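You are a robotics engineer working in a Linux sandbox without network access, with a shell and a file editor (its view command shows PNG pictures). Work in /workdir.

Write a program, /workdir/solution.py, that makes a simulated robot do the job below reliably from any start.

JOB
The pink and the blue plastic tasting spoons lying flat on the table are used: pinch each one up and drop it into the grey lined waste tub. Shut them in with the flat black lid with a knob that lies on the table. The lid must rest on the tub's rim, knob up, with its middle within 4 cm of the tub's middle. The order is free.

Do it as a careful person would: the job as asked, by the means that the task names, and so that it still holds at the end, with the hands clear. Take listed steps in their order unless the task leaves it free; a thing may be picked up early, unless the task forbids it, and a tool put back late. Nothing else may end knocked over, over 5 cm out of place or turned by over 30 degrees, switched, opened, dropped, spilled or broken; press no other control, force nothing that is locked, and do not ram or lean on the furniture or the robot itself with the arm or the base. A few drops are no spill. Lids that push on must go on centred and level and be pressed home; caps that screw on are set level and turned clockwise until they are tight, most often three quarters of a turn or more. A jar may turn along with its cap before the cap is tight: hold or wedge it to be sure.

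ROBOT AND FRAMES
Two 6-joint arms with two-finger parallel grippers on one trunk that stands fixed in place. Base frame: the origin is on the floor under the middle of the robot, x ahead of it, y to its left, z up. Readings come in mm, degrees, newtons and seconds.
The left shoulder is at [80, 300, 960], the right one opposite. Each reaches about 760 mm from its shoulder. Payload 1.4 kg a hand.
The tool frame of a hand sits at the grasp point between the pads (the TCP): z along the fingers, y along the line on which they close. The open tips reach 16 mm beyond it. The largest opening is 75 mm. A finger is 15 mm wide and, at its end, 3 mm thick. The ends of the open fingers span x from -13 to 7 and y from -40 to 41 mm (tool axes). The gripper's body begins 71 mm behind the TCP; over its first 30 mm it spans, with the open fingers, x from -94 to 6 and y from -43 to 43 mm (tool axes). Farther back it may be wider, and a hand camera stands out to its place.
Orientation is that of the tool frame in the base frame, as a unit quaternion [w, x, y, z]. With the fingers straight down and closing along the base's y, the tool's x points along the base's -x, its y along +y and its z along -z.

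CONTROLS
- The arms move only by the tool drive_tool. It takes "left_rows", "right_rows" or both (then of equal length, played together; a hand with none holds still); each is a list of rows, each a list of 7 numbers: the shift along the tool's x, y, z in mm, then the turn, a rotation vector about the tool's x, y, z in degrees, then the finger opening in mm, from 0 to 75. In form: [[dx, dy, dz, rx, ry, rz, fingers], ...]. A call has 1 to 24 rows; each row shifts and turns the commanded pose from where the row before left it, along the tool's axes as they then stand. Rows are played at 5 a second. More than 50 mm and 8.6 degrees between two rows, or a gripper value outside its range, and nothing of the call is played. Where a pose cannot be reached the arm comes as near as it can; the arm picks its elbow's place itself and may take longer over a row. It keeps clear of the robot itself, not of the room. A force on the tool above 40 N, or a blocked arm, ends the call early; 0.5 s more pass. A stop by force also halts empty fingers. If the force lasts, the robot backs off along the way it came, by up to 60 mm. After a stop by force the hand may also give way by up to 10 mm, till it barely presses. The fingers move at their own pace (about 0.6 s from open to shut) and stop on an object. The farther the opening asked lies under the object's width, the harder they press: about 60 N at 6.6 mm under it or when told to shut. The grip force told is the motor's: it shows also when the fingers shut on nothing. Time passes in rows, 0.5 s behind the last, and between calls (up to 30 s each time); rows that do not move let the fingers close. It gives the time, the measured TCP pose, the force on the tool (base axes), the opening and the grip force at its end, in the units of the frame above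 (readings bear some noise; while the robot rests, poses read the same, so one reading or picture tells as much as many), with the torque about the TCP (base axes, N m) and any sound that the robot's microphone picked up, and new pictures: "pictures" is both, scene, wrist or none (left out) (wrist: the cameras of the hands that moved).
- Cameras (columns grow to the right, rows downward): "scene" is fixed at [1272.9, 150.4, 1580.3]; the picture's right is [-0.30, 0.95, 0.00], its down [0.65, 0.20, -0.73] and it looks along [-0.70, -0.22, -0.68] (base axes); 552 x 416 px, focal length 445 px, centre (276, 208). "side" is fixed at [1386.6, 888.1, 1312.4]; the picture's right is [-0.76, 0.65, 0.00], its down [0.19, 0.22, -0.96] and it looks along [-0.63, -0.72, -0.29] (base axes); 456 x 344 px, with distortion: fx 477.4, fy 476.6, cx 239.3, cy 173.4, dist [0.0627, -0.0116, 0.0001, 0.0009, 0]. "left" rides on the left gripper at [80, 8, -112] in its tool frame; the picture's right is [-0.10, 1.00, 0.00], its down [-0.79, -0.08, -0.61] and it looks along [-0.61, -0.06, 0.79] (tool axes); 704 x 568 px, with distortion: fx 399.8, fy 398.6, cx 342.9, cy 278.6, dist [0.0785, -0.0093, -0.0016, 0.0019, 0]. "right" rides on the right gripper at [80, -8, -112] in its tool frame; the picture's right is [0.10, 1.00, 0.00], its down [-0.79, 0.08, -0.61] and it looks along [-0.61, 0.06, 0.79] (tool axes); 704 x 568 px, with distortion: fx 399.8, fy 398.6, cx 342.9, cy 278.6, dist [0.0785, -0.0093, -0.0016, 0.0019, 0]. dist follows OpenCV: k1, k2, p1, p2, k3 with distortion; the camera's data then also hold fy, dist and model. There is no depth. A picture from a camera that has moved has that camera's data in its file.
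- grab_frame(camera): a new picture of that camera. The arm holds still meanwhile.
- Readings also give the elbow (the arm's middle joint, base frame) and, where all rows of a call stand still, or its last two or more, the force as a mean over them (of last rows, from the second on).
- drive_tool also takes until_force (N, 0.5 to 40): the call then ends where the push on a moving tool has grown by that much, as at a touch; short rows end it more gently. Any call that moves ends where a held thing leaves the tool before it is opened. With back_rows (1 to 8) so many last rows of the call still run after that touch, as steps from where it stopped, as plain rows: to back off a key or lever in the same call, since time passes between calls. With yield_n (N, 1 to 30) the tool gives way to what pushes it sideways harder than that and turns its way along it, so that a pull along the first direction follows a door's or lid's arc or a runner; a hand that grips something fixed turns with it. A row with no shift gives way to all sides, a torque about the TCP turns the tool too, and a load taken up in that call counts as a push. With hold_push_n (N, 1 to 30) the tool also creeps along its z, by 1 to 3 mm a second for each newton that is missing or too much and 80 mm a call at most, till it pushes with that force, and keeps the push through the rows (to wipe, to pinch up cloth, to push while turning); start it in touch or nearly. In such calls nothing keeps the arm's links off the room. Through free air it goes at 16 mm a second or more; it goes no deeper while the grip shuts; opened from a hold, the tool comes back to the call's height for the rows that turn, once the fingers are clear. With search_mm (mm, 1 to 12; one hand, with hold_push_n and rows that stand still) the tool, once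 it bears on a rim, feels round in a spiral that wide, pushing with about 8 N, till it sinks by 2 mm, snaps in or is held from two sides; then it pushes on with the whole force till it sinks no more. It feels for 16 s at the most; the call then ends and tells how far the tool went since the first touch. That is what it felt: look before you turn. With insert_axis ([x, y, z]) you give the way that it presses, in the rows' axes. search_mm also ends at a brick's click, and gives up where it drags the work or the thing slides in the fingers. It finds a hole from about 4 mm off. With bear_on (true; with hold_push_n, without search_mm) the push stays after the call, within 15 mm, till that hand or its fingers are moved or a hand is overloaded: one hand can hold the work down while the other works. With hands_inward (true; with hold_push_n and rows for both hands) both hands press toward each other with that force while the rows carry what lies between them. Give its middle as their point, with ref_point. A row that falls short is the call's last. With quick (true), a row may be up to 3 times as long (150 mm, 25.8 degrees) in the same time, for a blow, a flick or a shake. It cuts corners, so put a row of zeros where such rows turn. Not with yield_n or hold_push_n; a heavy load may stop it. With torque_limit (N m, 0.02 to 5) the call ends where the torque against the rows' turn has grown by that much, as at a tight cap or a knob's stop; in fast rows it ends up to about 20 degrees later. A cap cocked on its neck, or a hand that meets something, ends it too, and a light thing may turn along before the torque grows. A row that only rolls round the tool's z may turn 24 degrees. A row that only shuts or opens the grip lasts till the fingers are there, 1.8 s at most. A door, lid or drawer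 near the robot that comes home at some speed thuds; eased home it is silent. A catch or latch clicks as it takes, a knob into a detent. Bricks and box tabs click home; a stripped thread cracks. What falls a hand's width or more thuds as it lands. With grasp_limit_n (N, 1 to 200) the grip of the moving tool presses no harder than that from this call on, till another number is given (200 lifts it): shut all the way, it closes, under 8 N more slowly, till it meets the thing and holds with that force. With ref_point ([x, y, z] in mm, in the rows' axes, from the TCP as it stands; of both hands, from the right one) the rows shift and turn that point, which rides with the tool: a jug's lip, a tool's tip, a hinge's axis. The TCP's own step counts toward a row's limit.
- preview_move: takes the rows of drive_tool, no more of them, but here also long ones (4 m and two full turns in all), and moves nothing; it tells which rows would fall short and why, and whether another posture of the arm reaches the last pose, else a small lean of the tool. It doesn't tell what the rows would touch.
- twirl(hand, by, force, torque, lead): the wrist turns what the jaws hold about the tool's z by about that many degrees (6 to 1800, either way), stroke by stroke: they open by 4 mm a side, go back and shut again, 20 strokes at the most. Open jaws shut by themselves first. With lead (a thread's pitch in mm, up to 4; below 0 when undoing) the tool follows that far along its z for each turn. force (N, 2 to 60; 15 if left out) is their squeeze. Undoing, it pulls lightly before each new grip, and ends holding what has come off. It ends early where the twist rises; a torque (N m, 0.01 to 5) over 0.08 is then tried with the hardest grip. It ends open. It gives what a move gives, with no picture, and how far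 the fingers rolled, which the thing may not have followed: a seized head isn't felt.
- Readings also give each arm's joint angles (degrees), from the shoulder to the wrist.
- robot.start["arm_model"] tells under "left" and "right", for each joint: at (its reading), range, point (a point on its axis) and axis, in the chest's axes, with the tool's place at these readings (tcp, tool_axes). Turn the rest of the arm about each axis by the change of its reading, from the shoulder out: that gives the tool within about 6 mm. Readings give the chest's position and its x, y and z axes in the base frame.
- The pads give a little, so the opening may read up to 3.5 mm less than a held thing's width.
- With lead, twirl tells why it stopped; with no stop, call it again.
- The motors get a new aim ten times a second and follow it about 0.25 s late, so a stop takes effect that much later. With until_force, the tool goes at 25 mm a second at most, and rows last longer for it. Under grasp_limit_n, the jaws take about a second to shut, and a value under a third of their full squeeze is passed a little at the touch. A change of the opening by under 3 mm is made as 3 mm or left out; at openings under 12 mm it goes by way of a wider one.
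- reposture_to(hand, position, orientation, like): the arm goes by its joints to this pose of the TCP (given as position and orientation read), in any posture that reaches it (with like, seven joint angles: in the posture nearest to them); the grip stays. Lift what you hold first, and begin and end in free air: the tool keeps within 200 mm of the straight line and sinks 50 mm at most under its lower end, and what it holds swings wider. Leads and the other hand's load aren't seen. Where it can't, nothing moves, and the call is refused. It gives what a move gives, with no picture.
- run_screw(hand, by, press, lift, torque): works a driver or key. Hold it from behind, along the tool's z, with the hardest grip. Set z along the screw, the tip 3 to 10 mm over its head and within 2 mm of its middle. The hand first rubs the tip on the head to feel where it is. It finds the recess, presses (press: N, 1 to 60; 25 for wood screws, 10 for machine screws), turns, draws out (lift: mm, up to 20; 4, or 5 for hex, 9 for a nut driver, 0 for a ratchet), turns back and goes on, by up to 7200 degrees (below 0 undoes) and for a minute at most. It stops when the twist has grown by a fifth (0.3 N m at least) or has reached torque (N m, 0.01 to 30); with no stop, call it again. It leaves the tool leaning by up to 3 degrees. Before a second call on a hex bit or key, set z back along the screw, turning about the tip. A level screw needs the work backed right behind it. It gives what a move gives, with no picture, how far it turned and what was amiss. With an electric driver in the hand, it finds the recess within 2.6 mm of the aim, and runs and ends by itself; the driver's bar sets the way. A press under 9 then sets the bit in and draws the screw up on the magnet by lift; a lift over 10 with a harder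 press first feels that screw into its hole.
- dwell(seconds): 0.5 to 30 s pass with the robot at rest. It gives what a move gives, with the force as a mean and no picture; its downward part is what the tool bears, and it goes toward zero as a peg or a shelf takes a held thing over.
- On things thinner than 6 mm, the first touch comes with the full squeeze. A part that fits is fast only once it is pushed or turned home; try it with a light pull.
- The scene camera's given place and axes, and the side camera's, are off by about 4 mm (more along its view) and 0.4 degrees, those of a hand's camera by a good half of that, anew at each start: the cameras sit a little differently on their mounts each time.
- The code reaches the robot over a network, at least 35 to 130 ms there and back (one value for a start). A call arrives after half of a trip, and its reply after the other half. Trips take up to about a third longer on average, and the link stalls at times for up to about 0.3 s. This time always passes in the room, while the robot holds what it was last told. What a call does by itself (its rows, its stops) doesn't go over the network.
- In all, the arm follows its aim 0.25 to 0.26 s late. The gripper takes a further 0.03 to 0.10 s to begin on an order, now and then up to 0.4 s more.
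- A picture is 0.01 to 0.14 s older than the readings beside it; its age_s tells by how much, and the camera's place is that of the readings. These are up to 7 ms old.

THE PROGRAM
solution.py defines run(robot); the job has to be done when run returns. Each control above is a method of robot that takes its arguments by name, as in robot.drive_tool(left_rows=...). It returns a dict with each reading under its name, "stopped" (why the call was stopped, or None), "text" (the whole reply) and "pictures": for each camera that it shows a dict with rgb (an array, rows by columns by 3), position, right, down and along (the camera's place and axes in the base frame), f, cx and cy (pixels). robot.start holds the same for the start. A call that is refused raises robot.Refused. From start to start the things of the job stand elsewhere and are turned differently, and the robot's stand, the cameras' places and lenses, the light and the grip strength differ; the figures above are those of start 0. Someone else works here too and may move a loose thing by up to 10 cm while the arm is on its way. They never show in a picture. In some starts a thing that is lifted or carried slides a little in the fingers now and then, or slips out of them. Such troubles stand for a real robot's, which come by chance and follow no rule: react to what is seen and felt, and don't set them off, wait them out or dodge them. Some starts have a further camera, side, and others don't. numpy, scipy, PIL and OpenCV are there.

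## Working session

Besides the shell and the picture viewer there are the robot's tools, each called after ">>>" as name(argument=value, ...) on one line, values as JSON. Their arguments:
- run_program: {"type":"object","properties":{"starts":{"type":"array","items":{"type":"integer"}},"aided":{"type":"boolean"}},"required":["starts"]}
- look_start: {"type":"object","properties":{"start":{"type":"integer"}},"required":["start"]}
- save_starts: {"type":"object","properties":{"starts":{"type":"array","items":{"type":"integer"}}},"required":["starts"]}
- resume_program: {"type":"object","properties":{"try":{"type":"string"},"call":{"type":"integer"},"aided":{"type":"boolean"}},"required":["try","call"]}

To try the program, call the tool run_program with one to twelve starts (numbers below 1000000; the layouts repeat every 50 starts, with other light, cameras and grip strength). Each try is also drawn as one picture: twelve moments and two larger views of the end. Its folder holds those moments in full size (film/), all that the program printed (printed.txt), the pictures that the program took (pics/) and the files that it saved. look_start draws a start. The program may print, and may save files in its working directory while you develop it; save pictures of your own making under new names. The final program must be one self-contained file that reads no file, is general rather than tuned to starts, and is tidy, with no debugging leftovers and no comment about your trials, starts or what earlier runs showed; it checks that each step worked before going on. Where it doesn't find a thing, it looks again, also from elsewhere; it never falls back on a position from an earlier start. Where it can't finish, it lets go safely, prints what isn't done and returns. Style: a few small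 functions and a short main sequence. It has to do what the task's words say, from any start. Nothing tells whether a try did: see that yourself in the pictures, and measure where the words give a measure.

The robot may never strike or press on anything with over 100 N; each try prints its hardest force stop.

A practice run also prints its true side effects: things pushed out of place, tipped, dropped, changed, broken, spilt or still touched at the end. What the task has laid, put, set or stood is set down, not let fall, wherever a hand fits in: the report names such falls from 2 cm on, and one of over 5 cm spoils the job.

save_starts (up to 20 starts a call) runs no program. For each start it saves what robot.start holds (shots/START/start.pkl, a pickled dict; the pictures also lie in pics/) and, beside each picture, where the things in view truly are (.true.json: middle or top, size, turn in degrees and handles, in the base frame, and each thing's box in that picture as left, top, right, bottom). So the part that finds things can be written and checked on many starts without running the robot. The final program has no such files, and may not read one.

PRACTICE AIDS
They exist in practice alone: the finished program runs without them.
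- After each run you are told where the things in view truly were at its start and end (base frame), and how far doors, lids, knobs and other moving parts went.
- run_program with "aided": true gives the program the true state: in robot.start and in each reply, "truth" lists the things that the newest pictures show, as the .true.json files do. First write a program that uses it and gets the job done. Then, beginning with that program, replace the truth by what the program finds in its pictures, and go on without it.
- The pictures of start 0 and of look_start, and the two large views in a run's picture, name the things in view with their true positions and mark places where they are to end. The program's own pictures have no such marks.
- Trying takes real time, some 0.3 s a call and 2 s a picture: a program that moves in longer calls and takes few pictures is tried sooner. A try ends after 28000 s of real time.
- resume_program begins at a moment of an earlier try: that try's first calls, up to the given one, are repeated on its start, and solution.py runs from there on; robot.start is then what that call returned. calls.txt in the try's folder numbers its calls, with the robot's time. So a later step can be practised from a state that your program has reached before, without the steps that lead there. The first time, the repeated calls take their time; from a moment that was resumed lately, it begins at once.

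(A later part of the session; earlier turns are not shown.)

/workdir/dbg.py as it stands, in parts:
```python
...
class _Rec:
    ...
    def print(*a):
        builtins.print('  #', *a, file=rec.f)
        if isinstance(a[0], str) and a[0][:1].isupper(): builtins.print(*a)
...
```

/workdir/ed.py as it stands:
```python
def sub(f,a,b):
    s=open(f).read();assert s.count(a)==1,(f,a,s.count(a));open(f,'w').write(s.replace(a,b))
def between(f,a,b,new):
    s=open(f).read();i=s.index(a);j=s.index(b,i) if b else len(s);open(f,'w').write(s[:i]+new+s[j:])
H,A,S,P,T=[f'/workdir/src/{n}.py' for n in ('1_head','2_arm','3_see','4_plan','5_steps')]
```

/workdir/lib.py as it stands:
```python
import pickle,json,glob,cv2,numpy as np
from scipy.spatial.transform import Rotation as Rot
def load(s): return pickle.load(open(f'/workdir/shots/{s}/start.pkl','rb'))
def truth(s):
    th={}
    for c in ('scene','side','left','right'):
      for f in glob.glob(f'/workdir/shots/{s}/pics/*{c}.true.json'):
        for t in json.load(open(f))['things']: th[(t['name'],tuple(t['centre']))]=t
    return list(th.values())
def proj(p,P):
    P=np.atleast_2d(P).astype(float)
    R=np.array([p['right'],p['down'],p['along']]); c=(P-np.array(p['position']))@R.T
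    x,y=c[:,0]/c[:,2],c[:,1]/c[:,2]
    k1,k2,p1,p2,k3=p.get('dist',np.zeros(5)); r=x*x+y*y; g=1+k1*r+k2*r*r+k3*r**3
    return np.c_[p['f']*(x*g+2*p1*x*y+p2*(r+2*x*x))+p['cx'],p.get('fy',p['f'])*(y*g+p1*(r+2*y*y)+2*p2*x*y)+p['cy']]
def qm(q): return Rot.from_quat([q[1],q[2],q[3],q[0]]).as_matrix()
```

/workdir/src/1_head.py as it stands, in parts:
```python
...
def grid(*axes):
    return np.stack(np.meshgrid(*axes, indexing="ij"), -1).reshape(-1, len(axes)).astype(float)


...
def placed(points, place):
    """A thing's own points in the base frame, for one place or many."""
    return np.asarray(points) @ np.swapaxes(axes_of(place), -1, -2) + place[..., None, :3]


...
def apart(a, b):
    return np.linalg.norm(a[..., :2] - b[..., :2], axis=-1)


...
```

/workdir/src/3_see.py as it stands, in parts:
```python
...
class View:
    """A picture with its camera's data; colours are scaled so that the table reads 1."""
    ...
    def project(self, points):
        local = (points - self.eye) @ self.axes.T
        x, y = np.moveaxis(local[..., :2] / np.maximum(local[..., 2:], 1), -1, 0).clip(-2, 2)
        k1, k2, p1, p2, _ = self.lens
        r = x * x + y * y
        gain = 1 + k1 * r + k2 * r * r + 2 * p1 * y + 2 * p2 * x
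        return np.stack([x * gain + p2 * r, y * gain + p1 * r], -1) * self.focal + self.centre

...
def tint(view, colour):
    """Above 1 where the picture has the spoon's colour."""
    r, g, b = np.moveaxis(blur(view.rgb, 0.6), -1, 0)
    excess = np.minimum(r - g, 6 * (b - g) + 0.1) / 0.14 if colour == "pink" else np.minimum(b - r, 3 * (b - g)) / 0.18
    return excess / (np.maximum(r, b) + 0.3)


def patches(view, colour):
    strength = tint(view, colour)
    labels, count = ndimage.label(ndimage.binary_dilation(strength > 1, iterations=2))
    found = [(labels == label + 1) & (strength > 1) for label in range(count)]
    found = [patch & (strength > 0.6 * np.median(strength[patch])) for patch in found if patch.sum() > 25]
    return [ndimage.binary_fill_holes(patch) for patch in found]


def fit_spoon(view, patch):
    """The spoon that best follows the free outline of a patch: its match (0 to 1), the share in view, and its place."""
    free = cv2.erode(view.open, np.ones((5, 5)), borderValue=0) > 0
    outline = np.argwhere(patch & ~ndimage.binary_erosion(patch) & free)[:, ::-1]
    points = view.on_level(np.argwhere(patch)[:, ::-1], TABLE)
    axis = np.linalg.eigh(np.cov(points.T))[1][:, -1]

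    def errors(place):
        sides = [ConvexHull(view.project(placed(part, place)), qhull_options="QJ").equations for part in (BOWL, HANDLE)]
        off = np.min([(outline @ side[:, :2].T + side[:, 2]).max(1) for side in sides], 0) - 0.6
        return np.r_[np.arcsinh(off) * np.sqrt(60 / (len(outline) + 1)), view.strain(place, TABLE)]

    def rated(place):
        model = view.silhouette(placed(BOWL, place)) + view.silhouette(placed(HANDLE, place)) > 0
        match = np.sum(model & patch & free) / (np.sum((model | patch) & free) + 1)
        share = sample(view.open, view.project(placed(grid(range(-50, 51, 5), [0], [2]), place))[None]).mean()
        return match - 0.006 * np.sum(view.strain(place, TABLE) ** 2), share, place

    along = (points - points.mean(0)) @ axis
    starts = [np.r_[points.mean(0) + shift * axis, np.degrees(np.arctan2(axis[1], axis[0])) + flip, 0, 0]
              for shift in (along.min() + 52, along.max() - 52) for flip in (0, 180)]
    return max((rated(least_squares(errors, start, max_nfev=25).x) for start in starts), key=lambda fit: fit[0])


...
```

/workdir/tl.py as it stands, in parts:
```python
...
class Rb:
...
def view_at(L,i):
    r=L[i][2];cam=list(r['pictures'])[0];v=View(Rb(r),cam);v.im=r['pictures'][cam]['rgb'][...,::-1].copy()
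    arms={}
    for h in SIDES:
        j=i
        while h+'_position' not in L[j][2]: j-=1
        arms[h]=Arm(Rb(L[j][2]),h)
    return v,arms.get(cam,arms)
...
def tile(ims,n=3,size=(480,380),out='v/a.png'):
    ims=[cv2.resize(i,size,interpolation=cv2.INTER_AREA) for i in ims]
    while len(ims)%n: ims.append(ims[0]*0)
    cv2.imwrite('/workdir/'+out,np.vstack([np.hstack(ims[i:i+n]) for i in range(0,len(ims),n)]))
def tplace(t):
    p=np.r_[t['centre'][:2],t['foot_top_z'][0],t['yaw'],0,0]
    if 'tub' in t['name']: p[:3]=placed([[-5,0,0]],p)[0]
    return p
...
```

```bash
cd /workdir && cat > t37.py <<'EOF'
from tl import *
import tl,multiprocessing as mp
tl.print=lambda *a:None
def job(s):
    d=load(s);T=truth(s);o=[];cups=[]
    sp=[t for t in T if 'spoon' in t['name'] and 'size' in t]
    for cam in ('scene','side'):
        v=View(Rb(d),cam)
        for c in ('pink','blue'):
            best=(0,0);
            for p in patches(v,c):
                m,sh,f=fit_spoon(v,p)
                tr=[t for t in sp if apart(tplace(t),f)<45 ]
                if tr and m>best[0]: best=(m,p.sum())
                if not tr and np.hypot(*f[:2])<950: cups.append((round(m,2),cam,s))
            o.append(best)
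    return s,o,cups
cv2.setNumThreads(1)
R=mp.Pool(2).map(job,sorted(int(p[6:]) for p in glob.glob('shots/*')))
M=np.array([[b[0] for b in o] for s,o,c in R])
print(np.percentile(M[:,:2],[5,10,20,30,50,90])*100,np.percentile(M[:,2:],[5,10,20,30,50,90])*100)
for s,o,c in R:
    if min(o[0][0],o[1][0])<.74: print(s,[(round(float(m),2),int(n)) for m,n in o])
print(sorted(sum((c for s,o,c in R),[]))[::-1][:15])
EOF
time python3 t37.py
```

```text
[44.6 67.2 79.5 82.4 85.8 91.4] [ 0.  31.  51.9 69.5 80.7 89. ]
6 [(0.78, 122), (0.0, 0), (0.76, 73), (0.73, 105)]
8 [(0.77, 85), (0.38, 39), (0.69, 101), (0.87, 148)]
16 [(0.66, 137), (0.83, 174), (0.38, 81), (0.75, 190)]
17 [(0.6, 193), (0.93, 330), (0.0, 0), (0.53, 110)]
23 [(0.83, 143), (0.6, 85), (0.83, 135), (0.91, 252)]
24 [(0.78, 117), (0.53, 121), (0.32, 45), (0.75, 171)]
27 [(0.85, 110), (0.38, 40), (0.76, 151), (0.72, 162)]
28 [(0.81, 100), (0.35, 42), (0.81, 89), (0.22, 34)]
50 [(0.92, 126), (0.72, 105), (0.44, 30), (0.76, 53)]
51 [(0.72, 222), (0.92, 275), (0.33, 30), (0.42, 32)]
54 [(0.76, 69), (0.73, 68), (0.87, 147), (0.92, 215)]
55 [(0.56, 85), (0.9, 169), (0.86, 130), (0.82, 184)]
56 [(0.88, 134), (0.0, 0), (0.9, 83), (0.0, 0)]
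62 [(0.85, 126), (0.4, 52), (0.54, 109), (0.83, 203)]
108 [(0.85, 80), (0.45, 58), (0.83, 92), (0.9, 117)]
116 [(0.83, 120), (0.43, 84), (0.59, 93), (0.79, 107)]
119 [(0.84, 85), (0.67, 73), (0.82, 174), (0.54, 139)]
126 [(0.45, 65), (0.81, 115), (0.77, 158), (0.91, 219)]
[(np.float64(0.78), 'side', 0), (np.float64(0.75), 'side', 69), (np.float64(0.75), 'side', 27), (np.float64(0.74), 'side', 102), (np.float64(0.74), 'side', 72), (np.float64(0.74), 'side', 2), (np.float64(0.69), 'side', 119), (np.float64(0.69), 'side', 79), (np.float64(0.68), 'side', 78), (np.float64(0.68), 'side', 23), (np.float64(0.65), 'side', 14), (np.float64(0.64), 'side', 26), (np.float64(0.62), 'side', 15), (np.float64(0.62), 'scene', 105), (np.float64(0.61), 'scene', 51)]
real	0m32.692s
user	1m2.974s
sys	0m0.713s
```

```bash
cd /workdir && cat > t38.py <<'EOF'
from tl import *
import tl,multiprocessing as mp
tl.print=lambda *a:None
def job(s):
    d=load(s);T=truth(s);out=[]
    sp=[t for t in T if 'spoon' in t['name'] and 'size' in t];cups=[t for t in T if 'cup' in t['name'] and 'size' in t]
    for cam in ('scene','side'):
        v=View(Rb(d),cam)
        for c in ('pink','blue'):
            for p in patches(v,c):
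                m,sh,f=fit_spoon(v,p)
                if np.hypot(*f[:2])>950: continue
                px=np.argwhere(p)[:,::-1].mean(0)
                ds=min([np.linalg.norm(v.project(placed(grid(range(-50,51,5),[0],[2]),tplace(t)))-px,axis=1).min() for t in sp]+[99]);dc=min([np.linalg.norm(v.project(np.array(t['centre'])[None])[0]-px) for t in cups]+[99])
                im=cv2.getRectSubPix(d['pictures'][cam]['rgb'][...,::-1].copy(),(50,50),tuple(px));im=cv2.resize(im,(150,150),interpolation=cv2.INTER_CUBIC)
                cv2.putText(im,f'{s}{cam[1]} {m:.2f}',(2,14),0,.5,(0,0,255),1)
                out.append((m,cam,s,c,ds,dc,im,p.sum(),tint(v,c)[p].mean()))
    return out
cv2.setNumThreads(1)
R=sum(mp.Pool(2).map(job,sorted(int(p[6:]) for p in glob.glob('shots/*'))),[])
pickle.dump(R,open('fits.pkl','wb'))
A=sorted([r for r in R if r[1]=='scene' and .25<r[0]<.75],key=lambda r:-r[0]);print(len(A),len([r for r in R if r[1]=='scene' and r[0]<=.25]))
tile([r[6] for r in A[:50]],10,(150,150))
A=sorted([r for r in R if r[1]=='side' and .55<r[0]<.79],key=lambda r:-r[0]);print(len(A))
tile([r[6] for r in A[:50]],10,(150,150),'v/b.png')
EOF
time python3 t38.py
```

```text
69 34
52
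real	0m34.359s
user	1m6.946s
sys	0m0.578s
```

View /workdir/v/a.png

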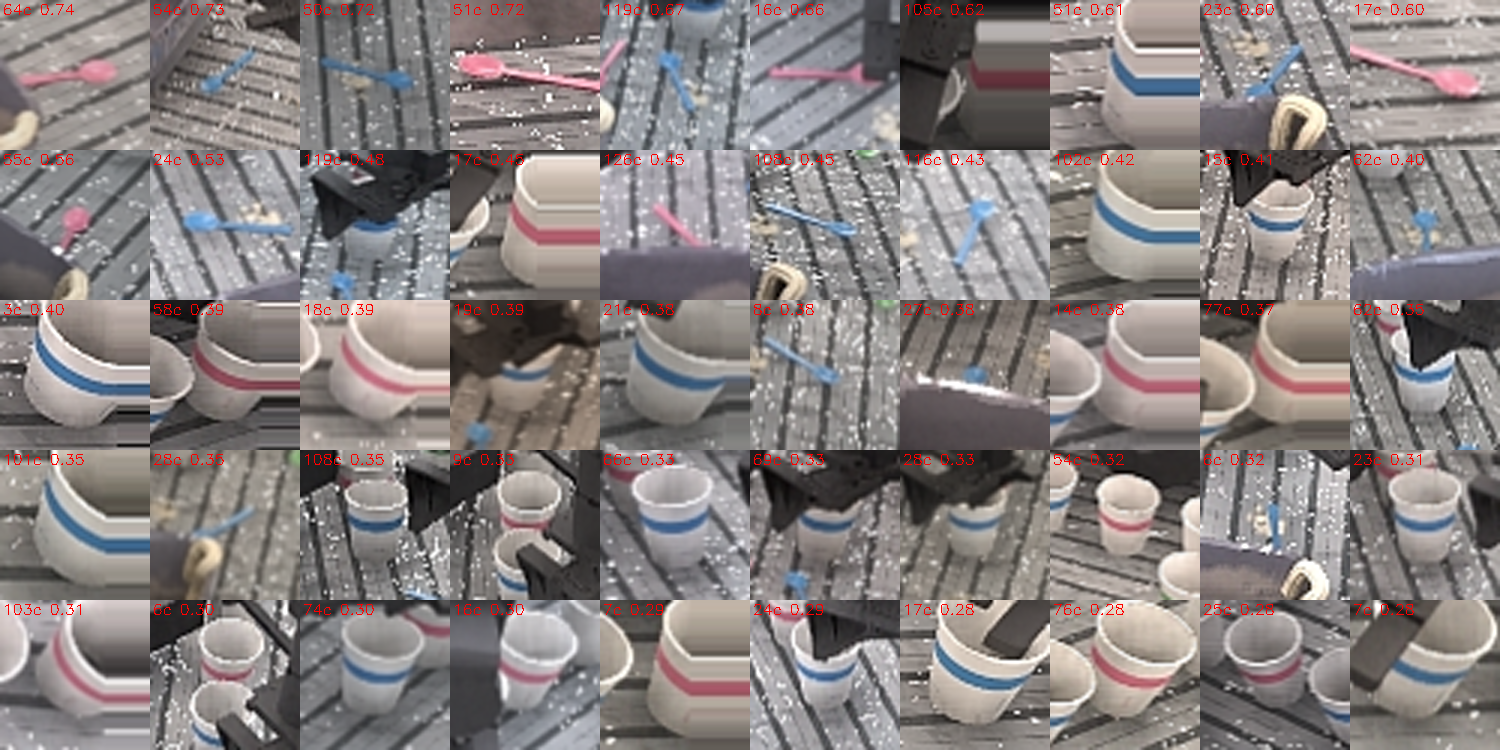

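View /workdir/v/b.png

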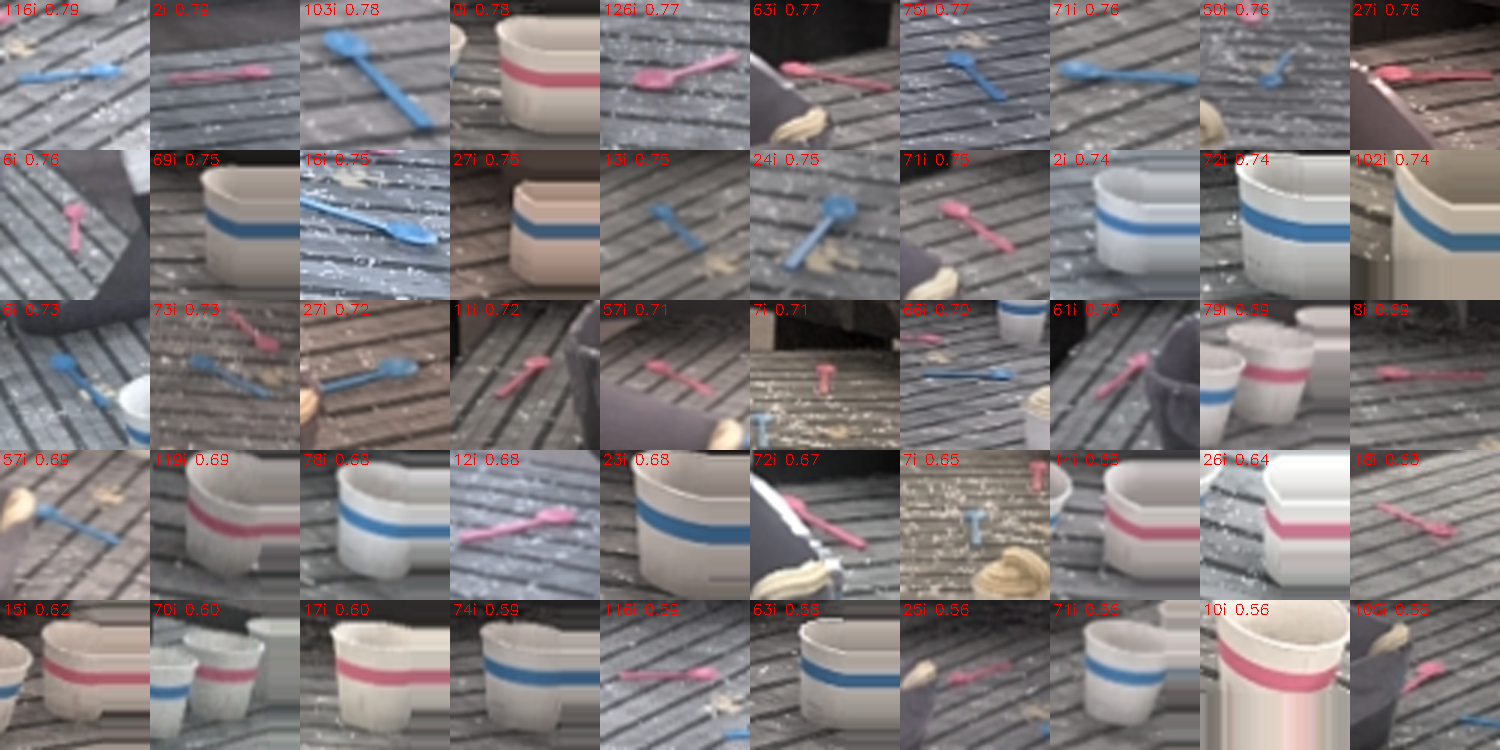

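```bash
cd /workdir && cat > e2.py <<'EOF'
from ed import *
between(S,'def patches(view, colour):','def fit_spoon','''def patches(view, colour):
    strength = tint(view, colour)
    labels, count = ndimage.label(ndimage.binary_dilation(strength > 0.6, iterations=2))
    found = [labels == label for label in np.flatnonzero(np.bincount(labels[strength > 1]) > 12)]
    return [ndimage.binary_fill_holes(patch & (strength > 0.55 * np.median(strength[patch & (strength > 1)]))) for patch in found]


''')
sub(S,'labels, count = ndimage','labels, _ = ndimage')
EOF
python3 e2.py && python3 t37.py && sed -i 's/\.25<r\[0\]<\.75/.3<r[0]<.78/; s/A=sorted(\[r for r in R if r\[1\]==.side. and .55<r\[0\]<.79\]/A=sorted([r for r in R if r[1]=="side" and r[-1]>.9 and .5<r[0]<.79]/; s/tint(v,c)\[p\].mean()))/sh))/' t38.py && python3 t38.py && python3 -c "
import cv2,numpy as np
a=cv2.imread('v/a.png')[:450];b=cv2.imread('v/b.png')[:450];cv2.imwrite('v/a.png',np.vstack([a,b]))"
```

```text
[65.9 74.8 79.8 82.2 86.2 91.8] [42.1 52.5 71.7 75.3 79.6 87.3]
6 [(0.85, 142), (0.34, 45), (0.87, 84), (0.69, 119)]
16 [(0.71, 156), (0.86, 199), (0.85, 140), (0.78, 255)]
23 [(0.8, 158), (0.66, 99), (0.85, 172), (0.82, 290)]
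27 [(0.81, 119), (0.0, 0), (0.78, 175), (0.76, 176)]
28 [(0.87, 108), (0.61, 76), (0.85, 106), (0.53, 61)]
55 [(0.56, 86), (0.89, 181), (0.84, 139), (0.78, 192)]
56 [(0.86, 139), (0.0, 0), (0.75, 98), (0.0, 0)]
62 [(0.79, 150), (0.58, 63), (0.83, 168), (0.87, 240)]
64 [(0.71, 171), (0.87, 160), (0.49, 96), (0.91, 131)]
69 [(0.73, 92), (0.8, 93), (0.8, 196), (0.81, 209)]
116 [(0.73, 144), (0.85, 114), (0.68, 134), (0.79, 137)]
119 [(0.73, 107), (0.83, 97), (0.72, 216), (0.8, 190)]
126 [(0.0, 0), (0.88, 151), (0.78, 202), (0.85, 245)]
[(np.float64(0.79), 'side', 0), (np.float64(0.77), 'scene', 17), (np.float64(0.76), 'side', 24), (np.float64(0.75), 'side', 69), (np.float64(0.73), 'side', 8), (np.float64(0.72), 'side', 79), (np.float64(0.71), 'side', 72), (np.float64(0.71), 'side', 27), (np.float64(0.71), 'scene', 5), (np.float64(0.7), 'side', 126), (np.float64(0.69), 'side', 102), (np.float64(0.69), 'side', 14), (np.float64(0.69), 'scene', 105), (np.float64(0.68), 'side', 26), (np.float64(0.67), 'side', 64)]
60 39
63
```

View /workdir/v/a.png

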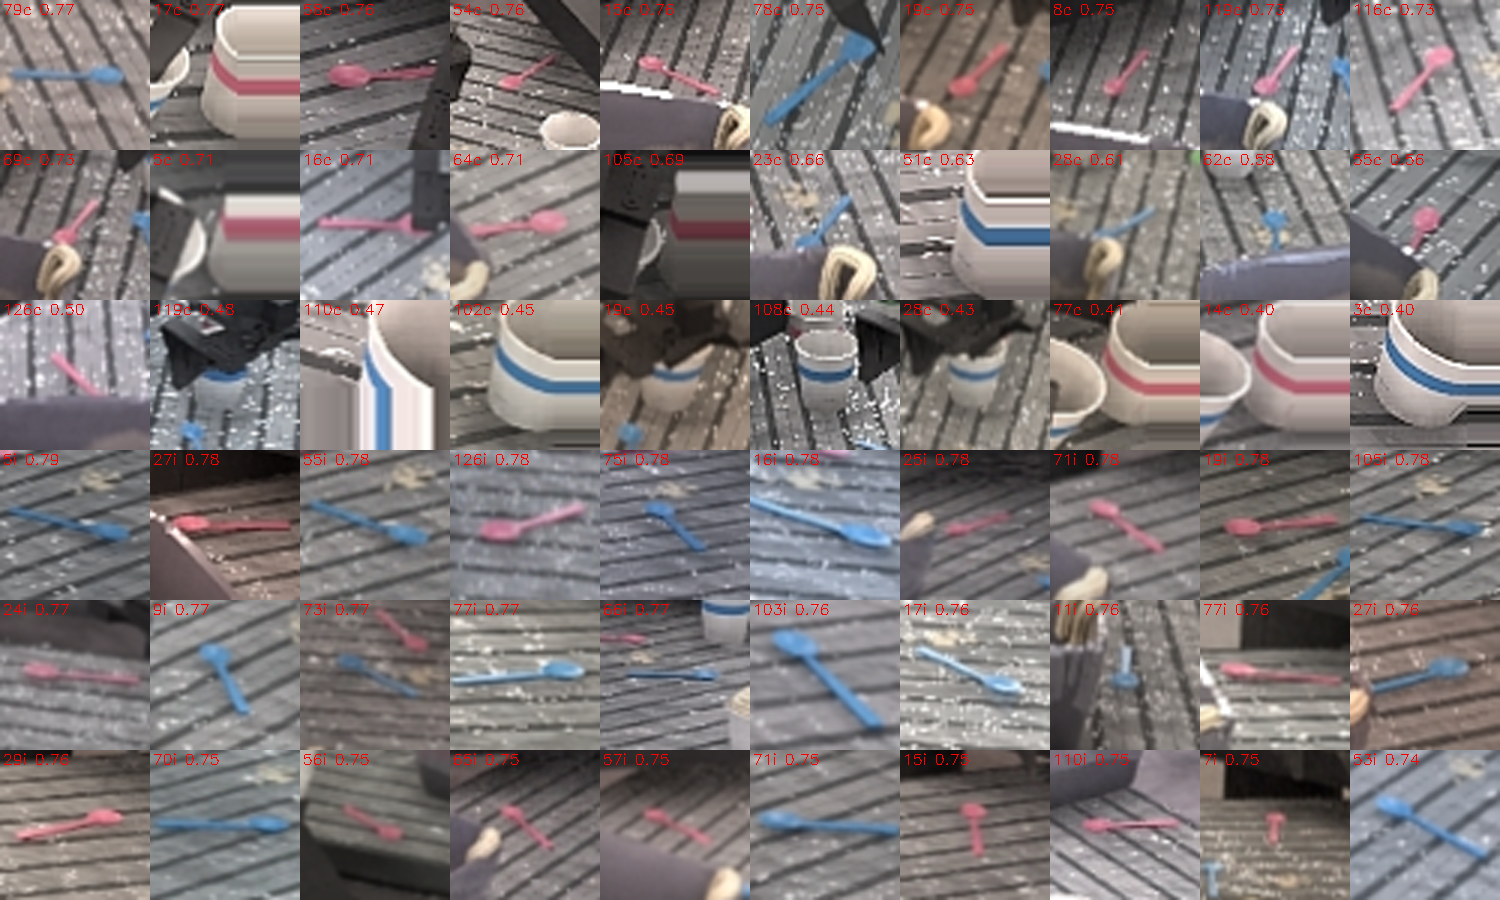

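```bash
cd /workdir && cat ctx.sh; for r in 010_start6 010_start2 010_start14; do echo == $r; n=$(grep -n "# Knob" runs/$r/trace.txt | tail -1 | cut -d: -f1); tail -n +$((n-3)) runs/$r/trace.txt | cut -c1-130 | sed 's/  */ /g' | head -34; done
```

```text
# usage: ctx.sh run pattern nth before after
n=$(grep -n "$2" runs/$1/trace.txt | sed -n "$3p" | cut -d: -f1); sed -n "$((n-$4)),$((n+$5))p" runs/$1/trace.txt | tr -s ' ' | cut -c1-${6:-150}
== 010_start6
142 t=222 r n=3 [463.7 110.2 897.8 47. -0.3 33. ] w=74.6 g=0 F=[-9.2, -9.5, -1.3] 
143 grab_frame right
144 t=224 r n=3 [465.2 111.2 897.7 46.9 -0.2 33.1] w=31.6 g=53 F=[-0.9, -1.3, 1.1] 
 # Knob right 31.6 [2.3 2.6 0.9] 0.48
145 t=226 r n=5 [458.4 103.2 928.5 46.8 -0.1 29.7] w=31.6 g=53 F=[-6.0, -5.4, -3.6] 
146 t=227 r n=3 [460.3 106.1 933.6 46.8 -0. 30.7] w=31.6 g=52 F=[-6.4, -6.9, -7.0] 
147 t=228 r n=3 [462.2 108.6 948.5 46.7 -0.2 33.2] w=31.6 g=53 F=[-4.7, -5.7, -5.4] 
148 t=229 r n=4 [480.9 89.6 955.6 45.8 -0. 33.5] w=31.6 g=53 F=[7.1, 7.1, 0.2] 
149 t=231 r n=3 [481.5 84.5 943.2 45.7 0. 32.3] w=31.6 g=53 F=[-4.3, -3.9, -3.6] 
150 grab_frame scene TRUE r lid [478.0, 71.0, 929.0] -45.0 2;
 # lid [475.8 71.7 905.4 495.7 0. 0. ] 0.52 [10.7 11.8]
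 # tub [484.5 69.3 750. 43.9 0. 0. ] 0.26 [0.25]
151 t=232 r n=3 [488.8 80.1 936. 45.6 -0.2 32.7] w=31.6 g=53 F=[-3.2, -1.8, -3.2] 
152 t=234 r n=6 [494.4 82.6 917.4 45.5 -0.4 33.4] w=31.6 g=53 F=[0.6, 0.6, 0.5] 
153 t=236 r n=5 [495.3 83.1 906.7 45.8 -0.3 33.5] w=31.6 g=53 F=[-2.4, -1.0, -1.0] 
154 t=237 r n=4 [495.7 83. 901.3 45.8 -0.3 33.5] w=31.6 g=53 F=[-0.5, 1.6, -0.8] 
155 t=238 r n=4 [495.1 83.6 898.3 46. 0. 33.6] w=31.6 g=53 F=[5.7, 3.8, 2.8] 
156 t=240 r n=4 [495.1 84.2 897.5 46. 0.1 34. ] w=31.6 g=53 F=[5.4, 5.0, 4.2] 
157 t=242 r n=3 [494.8 84.7 897.8 46.1 0.1 34. ] w=74.6 g=0 F=[-0.2, -0.2, 0.5] 
158 t=244 r n=7 [487.4 75.2 934.1 45.9 -0.3 35. ] w=74.6 g=0 F=[3.6, 3.6, -0.1] 
159 t=245 r n=3 [487.7 75.1 971.6 45.9 -0.4 36. ] w=74.6 g=0 F=[-5.4, -4.5, -1.9] 
160 t=250 r n=24 [ 311.6 -559.2 959.9 -45.3 -0.7 9.7] w=74.6 g=0 F=[4.0, -4.0, 0.5] 
161 grab_frame scene TRUE r lid [483.0, 81.0, 884.0] -43.0 3;
 # tub [492.4 80.7 750. 44.2 0. 0. ] 0.22 [0.18]
162 grab_frame scene
 # lid [357.4 290.9 750. 227.4 0. 0. ] 0.27 [ 7.6 11.1]
 # lid [483.6 80.2 859. 318.7 0. 0. ] 0.67 [15.6 19.4]
 # Done: both spoons are in the tub and the lid is on it.
== 010_start2
215 t=353 r n=4 [ 482.2 -347.6 785. -36.8 0.7 21.8] w=75.0 g=0 F=[-6.2, 2.3, 13.9] 
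216 grab_frame right
217 t=355 r n=3 [ 488.5 -352.1 785. -36.7 0.9 23.3] w=31.8 g=52 F=[-0.1, 0.2, 13.0] 
 # Knob right 31.8 [12.1 -6.9 5.2] 0.4
218 t=356 r n=6 [ 487.1 -349.5 785.8 -36.6 0.9 22.8] w=31.8 g=53 F=[0.4, -0.1, 0.4] 
219 t=358 r n=5 [ 468. -342.7 795.4 -36.9 0.3 18.2] w=31.8 g=52 F=[0.6, -0.1, -2.3] 
220 t=360 r n=4 [ 465.8 -341.1 799.3 -37. 0.1 16.9] w=31.8 g=52 F=[1.9, -1.0, -2.1] 
221 t=361 r n=5 [ 468.4 -342.1 800.3 -36.9 0. 17.9] w=31.8 g=52 F=[4.5, -0.6, -3.8] 
222 t=364 r n=9 [ 473.6 -342.9 936.2 -36.8 0.4 20.1] w=31.8 g=52 F=[-0.9, 0.3, -5.5] 
223 t=368 r n=21 [433.7 26.5 940.6 1.5 -0.5 21.4] w=31.8 g=52 F=[-9.1, -8.5, -5.0] 
224 grab_frame scene TRUE r lid [430.0, 17.0, 925.0] -90.0 1;
 # lid [429.7 9. 910.8 267.5 0. 0. ] 0.49 [14.7 8.3]
 # tub [423.7 14.2 750. 179.3 0. 0. ] 0.35 [0.31]
225 t=371 r n=4 [424.7 34.2 919.4 3.4 -0.4 20.2] w=31.8 g=52 F=[4.0, 3.9, -1.1] 
226 t=372 r n=4 [429.6 40.3 909.1 3.8 0.8 21.7] w=31.8 g=52 F=[-1.2, -2.5, -1.4] 
227 t=374 r n=5 [429.8 40.6 907.6 3.9 1.2 22.4] w=31.8 g=51 F=[6.2, 6.9, 4.7] 
228 t=375 r n=4 [429.8 40.6 907.3 3.9 1.3 22.7] w=31.8 g=52 F=[6.7, 6.5, 6.6] 
229 t=377 r n=3 [426.9 40. 900.3 4. 1.4 22. ] w=75.0 g=0 F=[1.2, 0.6, 1.7] 
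230 t=379 r n=8 [415.9 37. 936.7 4.5 0.8 21. ] w=75.0 g=0 F=[0.0, 0.0, -2.2] 
231 t=380 r n=3 [415.2 37.2 969.4 4.5 1.5 21.9] w=75.0 g=0 F=[-3.4, -4.1, -2.9] 
232 t=386 r n=23 [ 310.4 -557.2 956.6 -46.1 -0.3 9.9] w=75.0 g=0 F=[5.6, -5.0, 2.4] 
233 grab_frame scene TRUE r lid [427.0, 30.0, 884.0] -87.0 3;
 # tub [424.3 14.5 750. 179.4 0. 0. ] 0.36 [0.33]
234 grab_frame scene
 # lid [358.1 206.8 750. 267.2 0. 0. ] 0.21 [12.3 16.1]
 # lid [419.5 30.6 859. 273.3 0. 0. ] 0.58 [ 5.3 15. ]
 # Done: both spoons are in the tub and the lid is on it.
== 010_start14
116 t=178 r n=5 [ 712.9 -264.2 801.4 -2.5 1.2 47.9] w=75.0 g=0 F=[-4.7, -0.4, 2.7] 
117 grab_frame right
118 t=180 r n=3 [ 713.1 -263.6 801.3 -2.7 1.2 47.8] w=31.6 g=60 F=[-7.6, -0.1, 1.1] 
 # Knob right 31.6 [-1. 0.4 -1. ] 0.64
119 t=182 r n=8 [ 712. -290.2 805.6 -2.1 1. 46.8] w=31.6 g=61 F=[6.4, 1.1, -4.3] 
120 t=184 r n=5 [ 705.2 -296.8 811.7 -2.5 1.2 45.3] w=31.6 g=60 F=[7.5, 0.9, -4.4] 
121 t=185 r n=5 [ 710.5 -295. 824.4 -2.7 1. 47.2] w=31.6 g=60 F=[8.0, 0.7, -4.5] 
122 t=188 r n=9 [ 694. -294.7 969.9 -2.7 1.2 49. ] w=31.6 g=60 F=[-10.3, -0.6, -5.1] 
123 t=192 r n=19 [529.9 -13.5 951.8 45.7 -0.4 47.1] w=31.6 g=60 F=[10.4, 5.4, -0.9] 
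124 t=194 r n=3 [524.8 -9.3 955.3 47.1 1. 47.4] w=31.6 g=60 F=[0.8, 0.3, -4.1] 
125 grab_frame scene TRUE r lid [531.0, -32.0, 927.0] -44.0 1;
 # lid [529. -43.6 903. 315.4 0. 0. ] 0.61 [9.5 6.3]
 # tub [534.9 -35.8 750. 46.2 0. 0. ] 0.2 [0.15]
126 t=195 r n=3 [522.2 -0.2 951.7 47.6 0.9 48.4] w=31.6 g=60 F=[6.5, 2.6, -1.7] 
127 t=197 r n=6 [521.4 0.8 936.1 47.6 0.8 49.3] w=31.6 g=60 F=[2.9, 0.9, -0.3] 
128 t=198 r n=4 [521.2 -0. 933.1 47.3 0.9 49.3] w=31.6 g=60 F=[-0.4, -0.9, -0.3] 
129 t=200 r n=3 [518.9 -1.2 920.4 47.2 1.5 47.2] w=31.6 g=60 F=[-5.3, -2.4, -2.6] 
130 t=201 r n=5 [521.8 0. 916.2 47.2 1.2 47.7] w=31.6 g=60 F=[-1.0, -0.3, 0.8] 
131 t=203 r n=4 [524. 1.6 914.5 47.3 1.1 48.7] w=31.6 g=60 F=[0.6, 0.1, 1.1] 
132 t=204 r n=4 [526.3 3.6 913.1 47.4 0.9 49.3] w=31.6 g=60 F=[-1.6, -1.1, 1.3] 
133 t=206 r n=3 [527.7 4.7 914. 47.2 0.7 49.9] w=75.0 g=0 F=[1.9, 0.7, 2.1] 
134 t=208 r n=7 [512. -9.9 945.4 47. 0.9 49.5] w=75.0 g=0 F=[3.7, 3.7, -0.8] 
135 t=213 r n=23 [ 313.6 -561.4 962.5 -44.9 0.4 9.9] w=75.0 g=0 F=[1.5, 0.5, -1.6] 
136 grab_frame scene TRUE r lid [533.0, -19.0, 884.0] -44.0 3;
 # tub [532.8 -36. 750. 46.2 0. 0. ] 0.21 [0.17]
137 grab_frame scene
 # lid [ 524.6 -326. 750. 45.2 0. 0. ] 0.29 [1.6 1.5]
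 # lid [527.6 -34. 859. 316.7 0. 0. ] 0.6 [ 6.8 14.9]
 # Done: both spoons are in the tub and the lid is on it.
```

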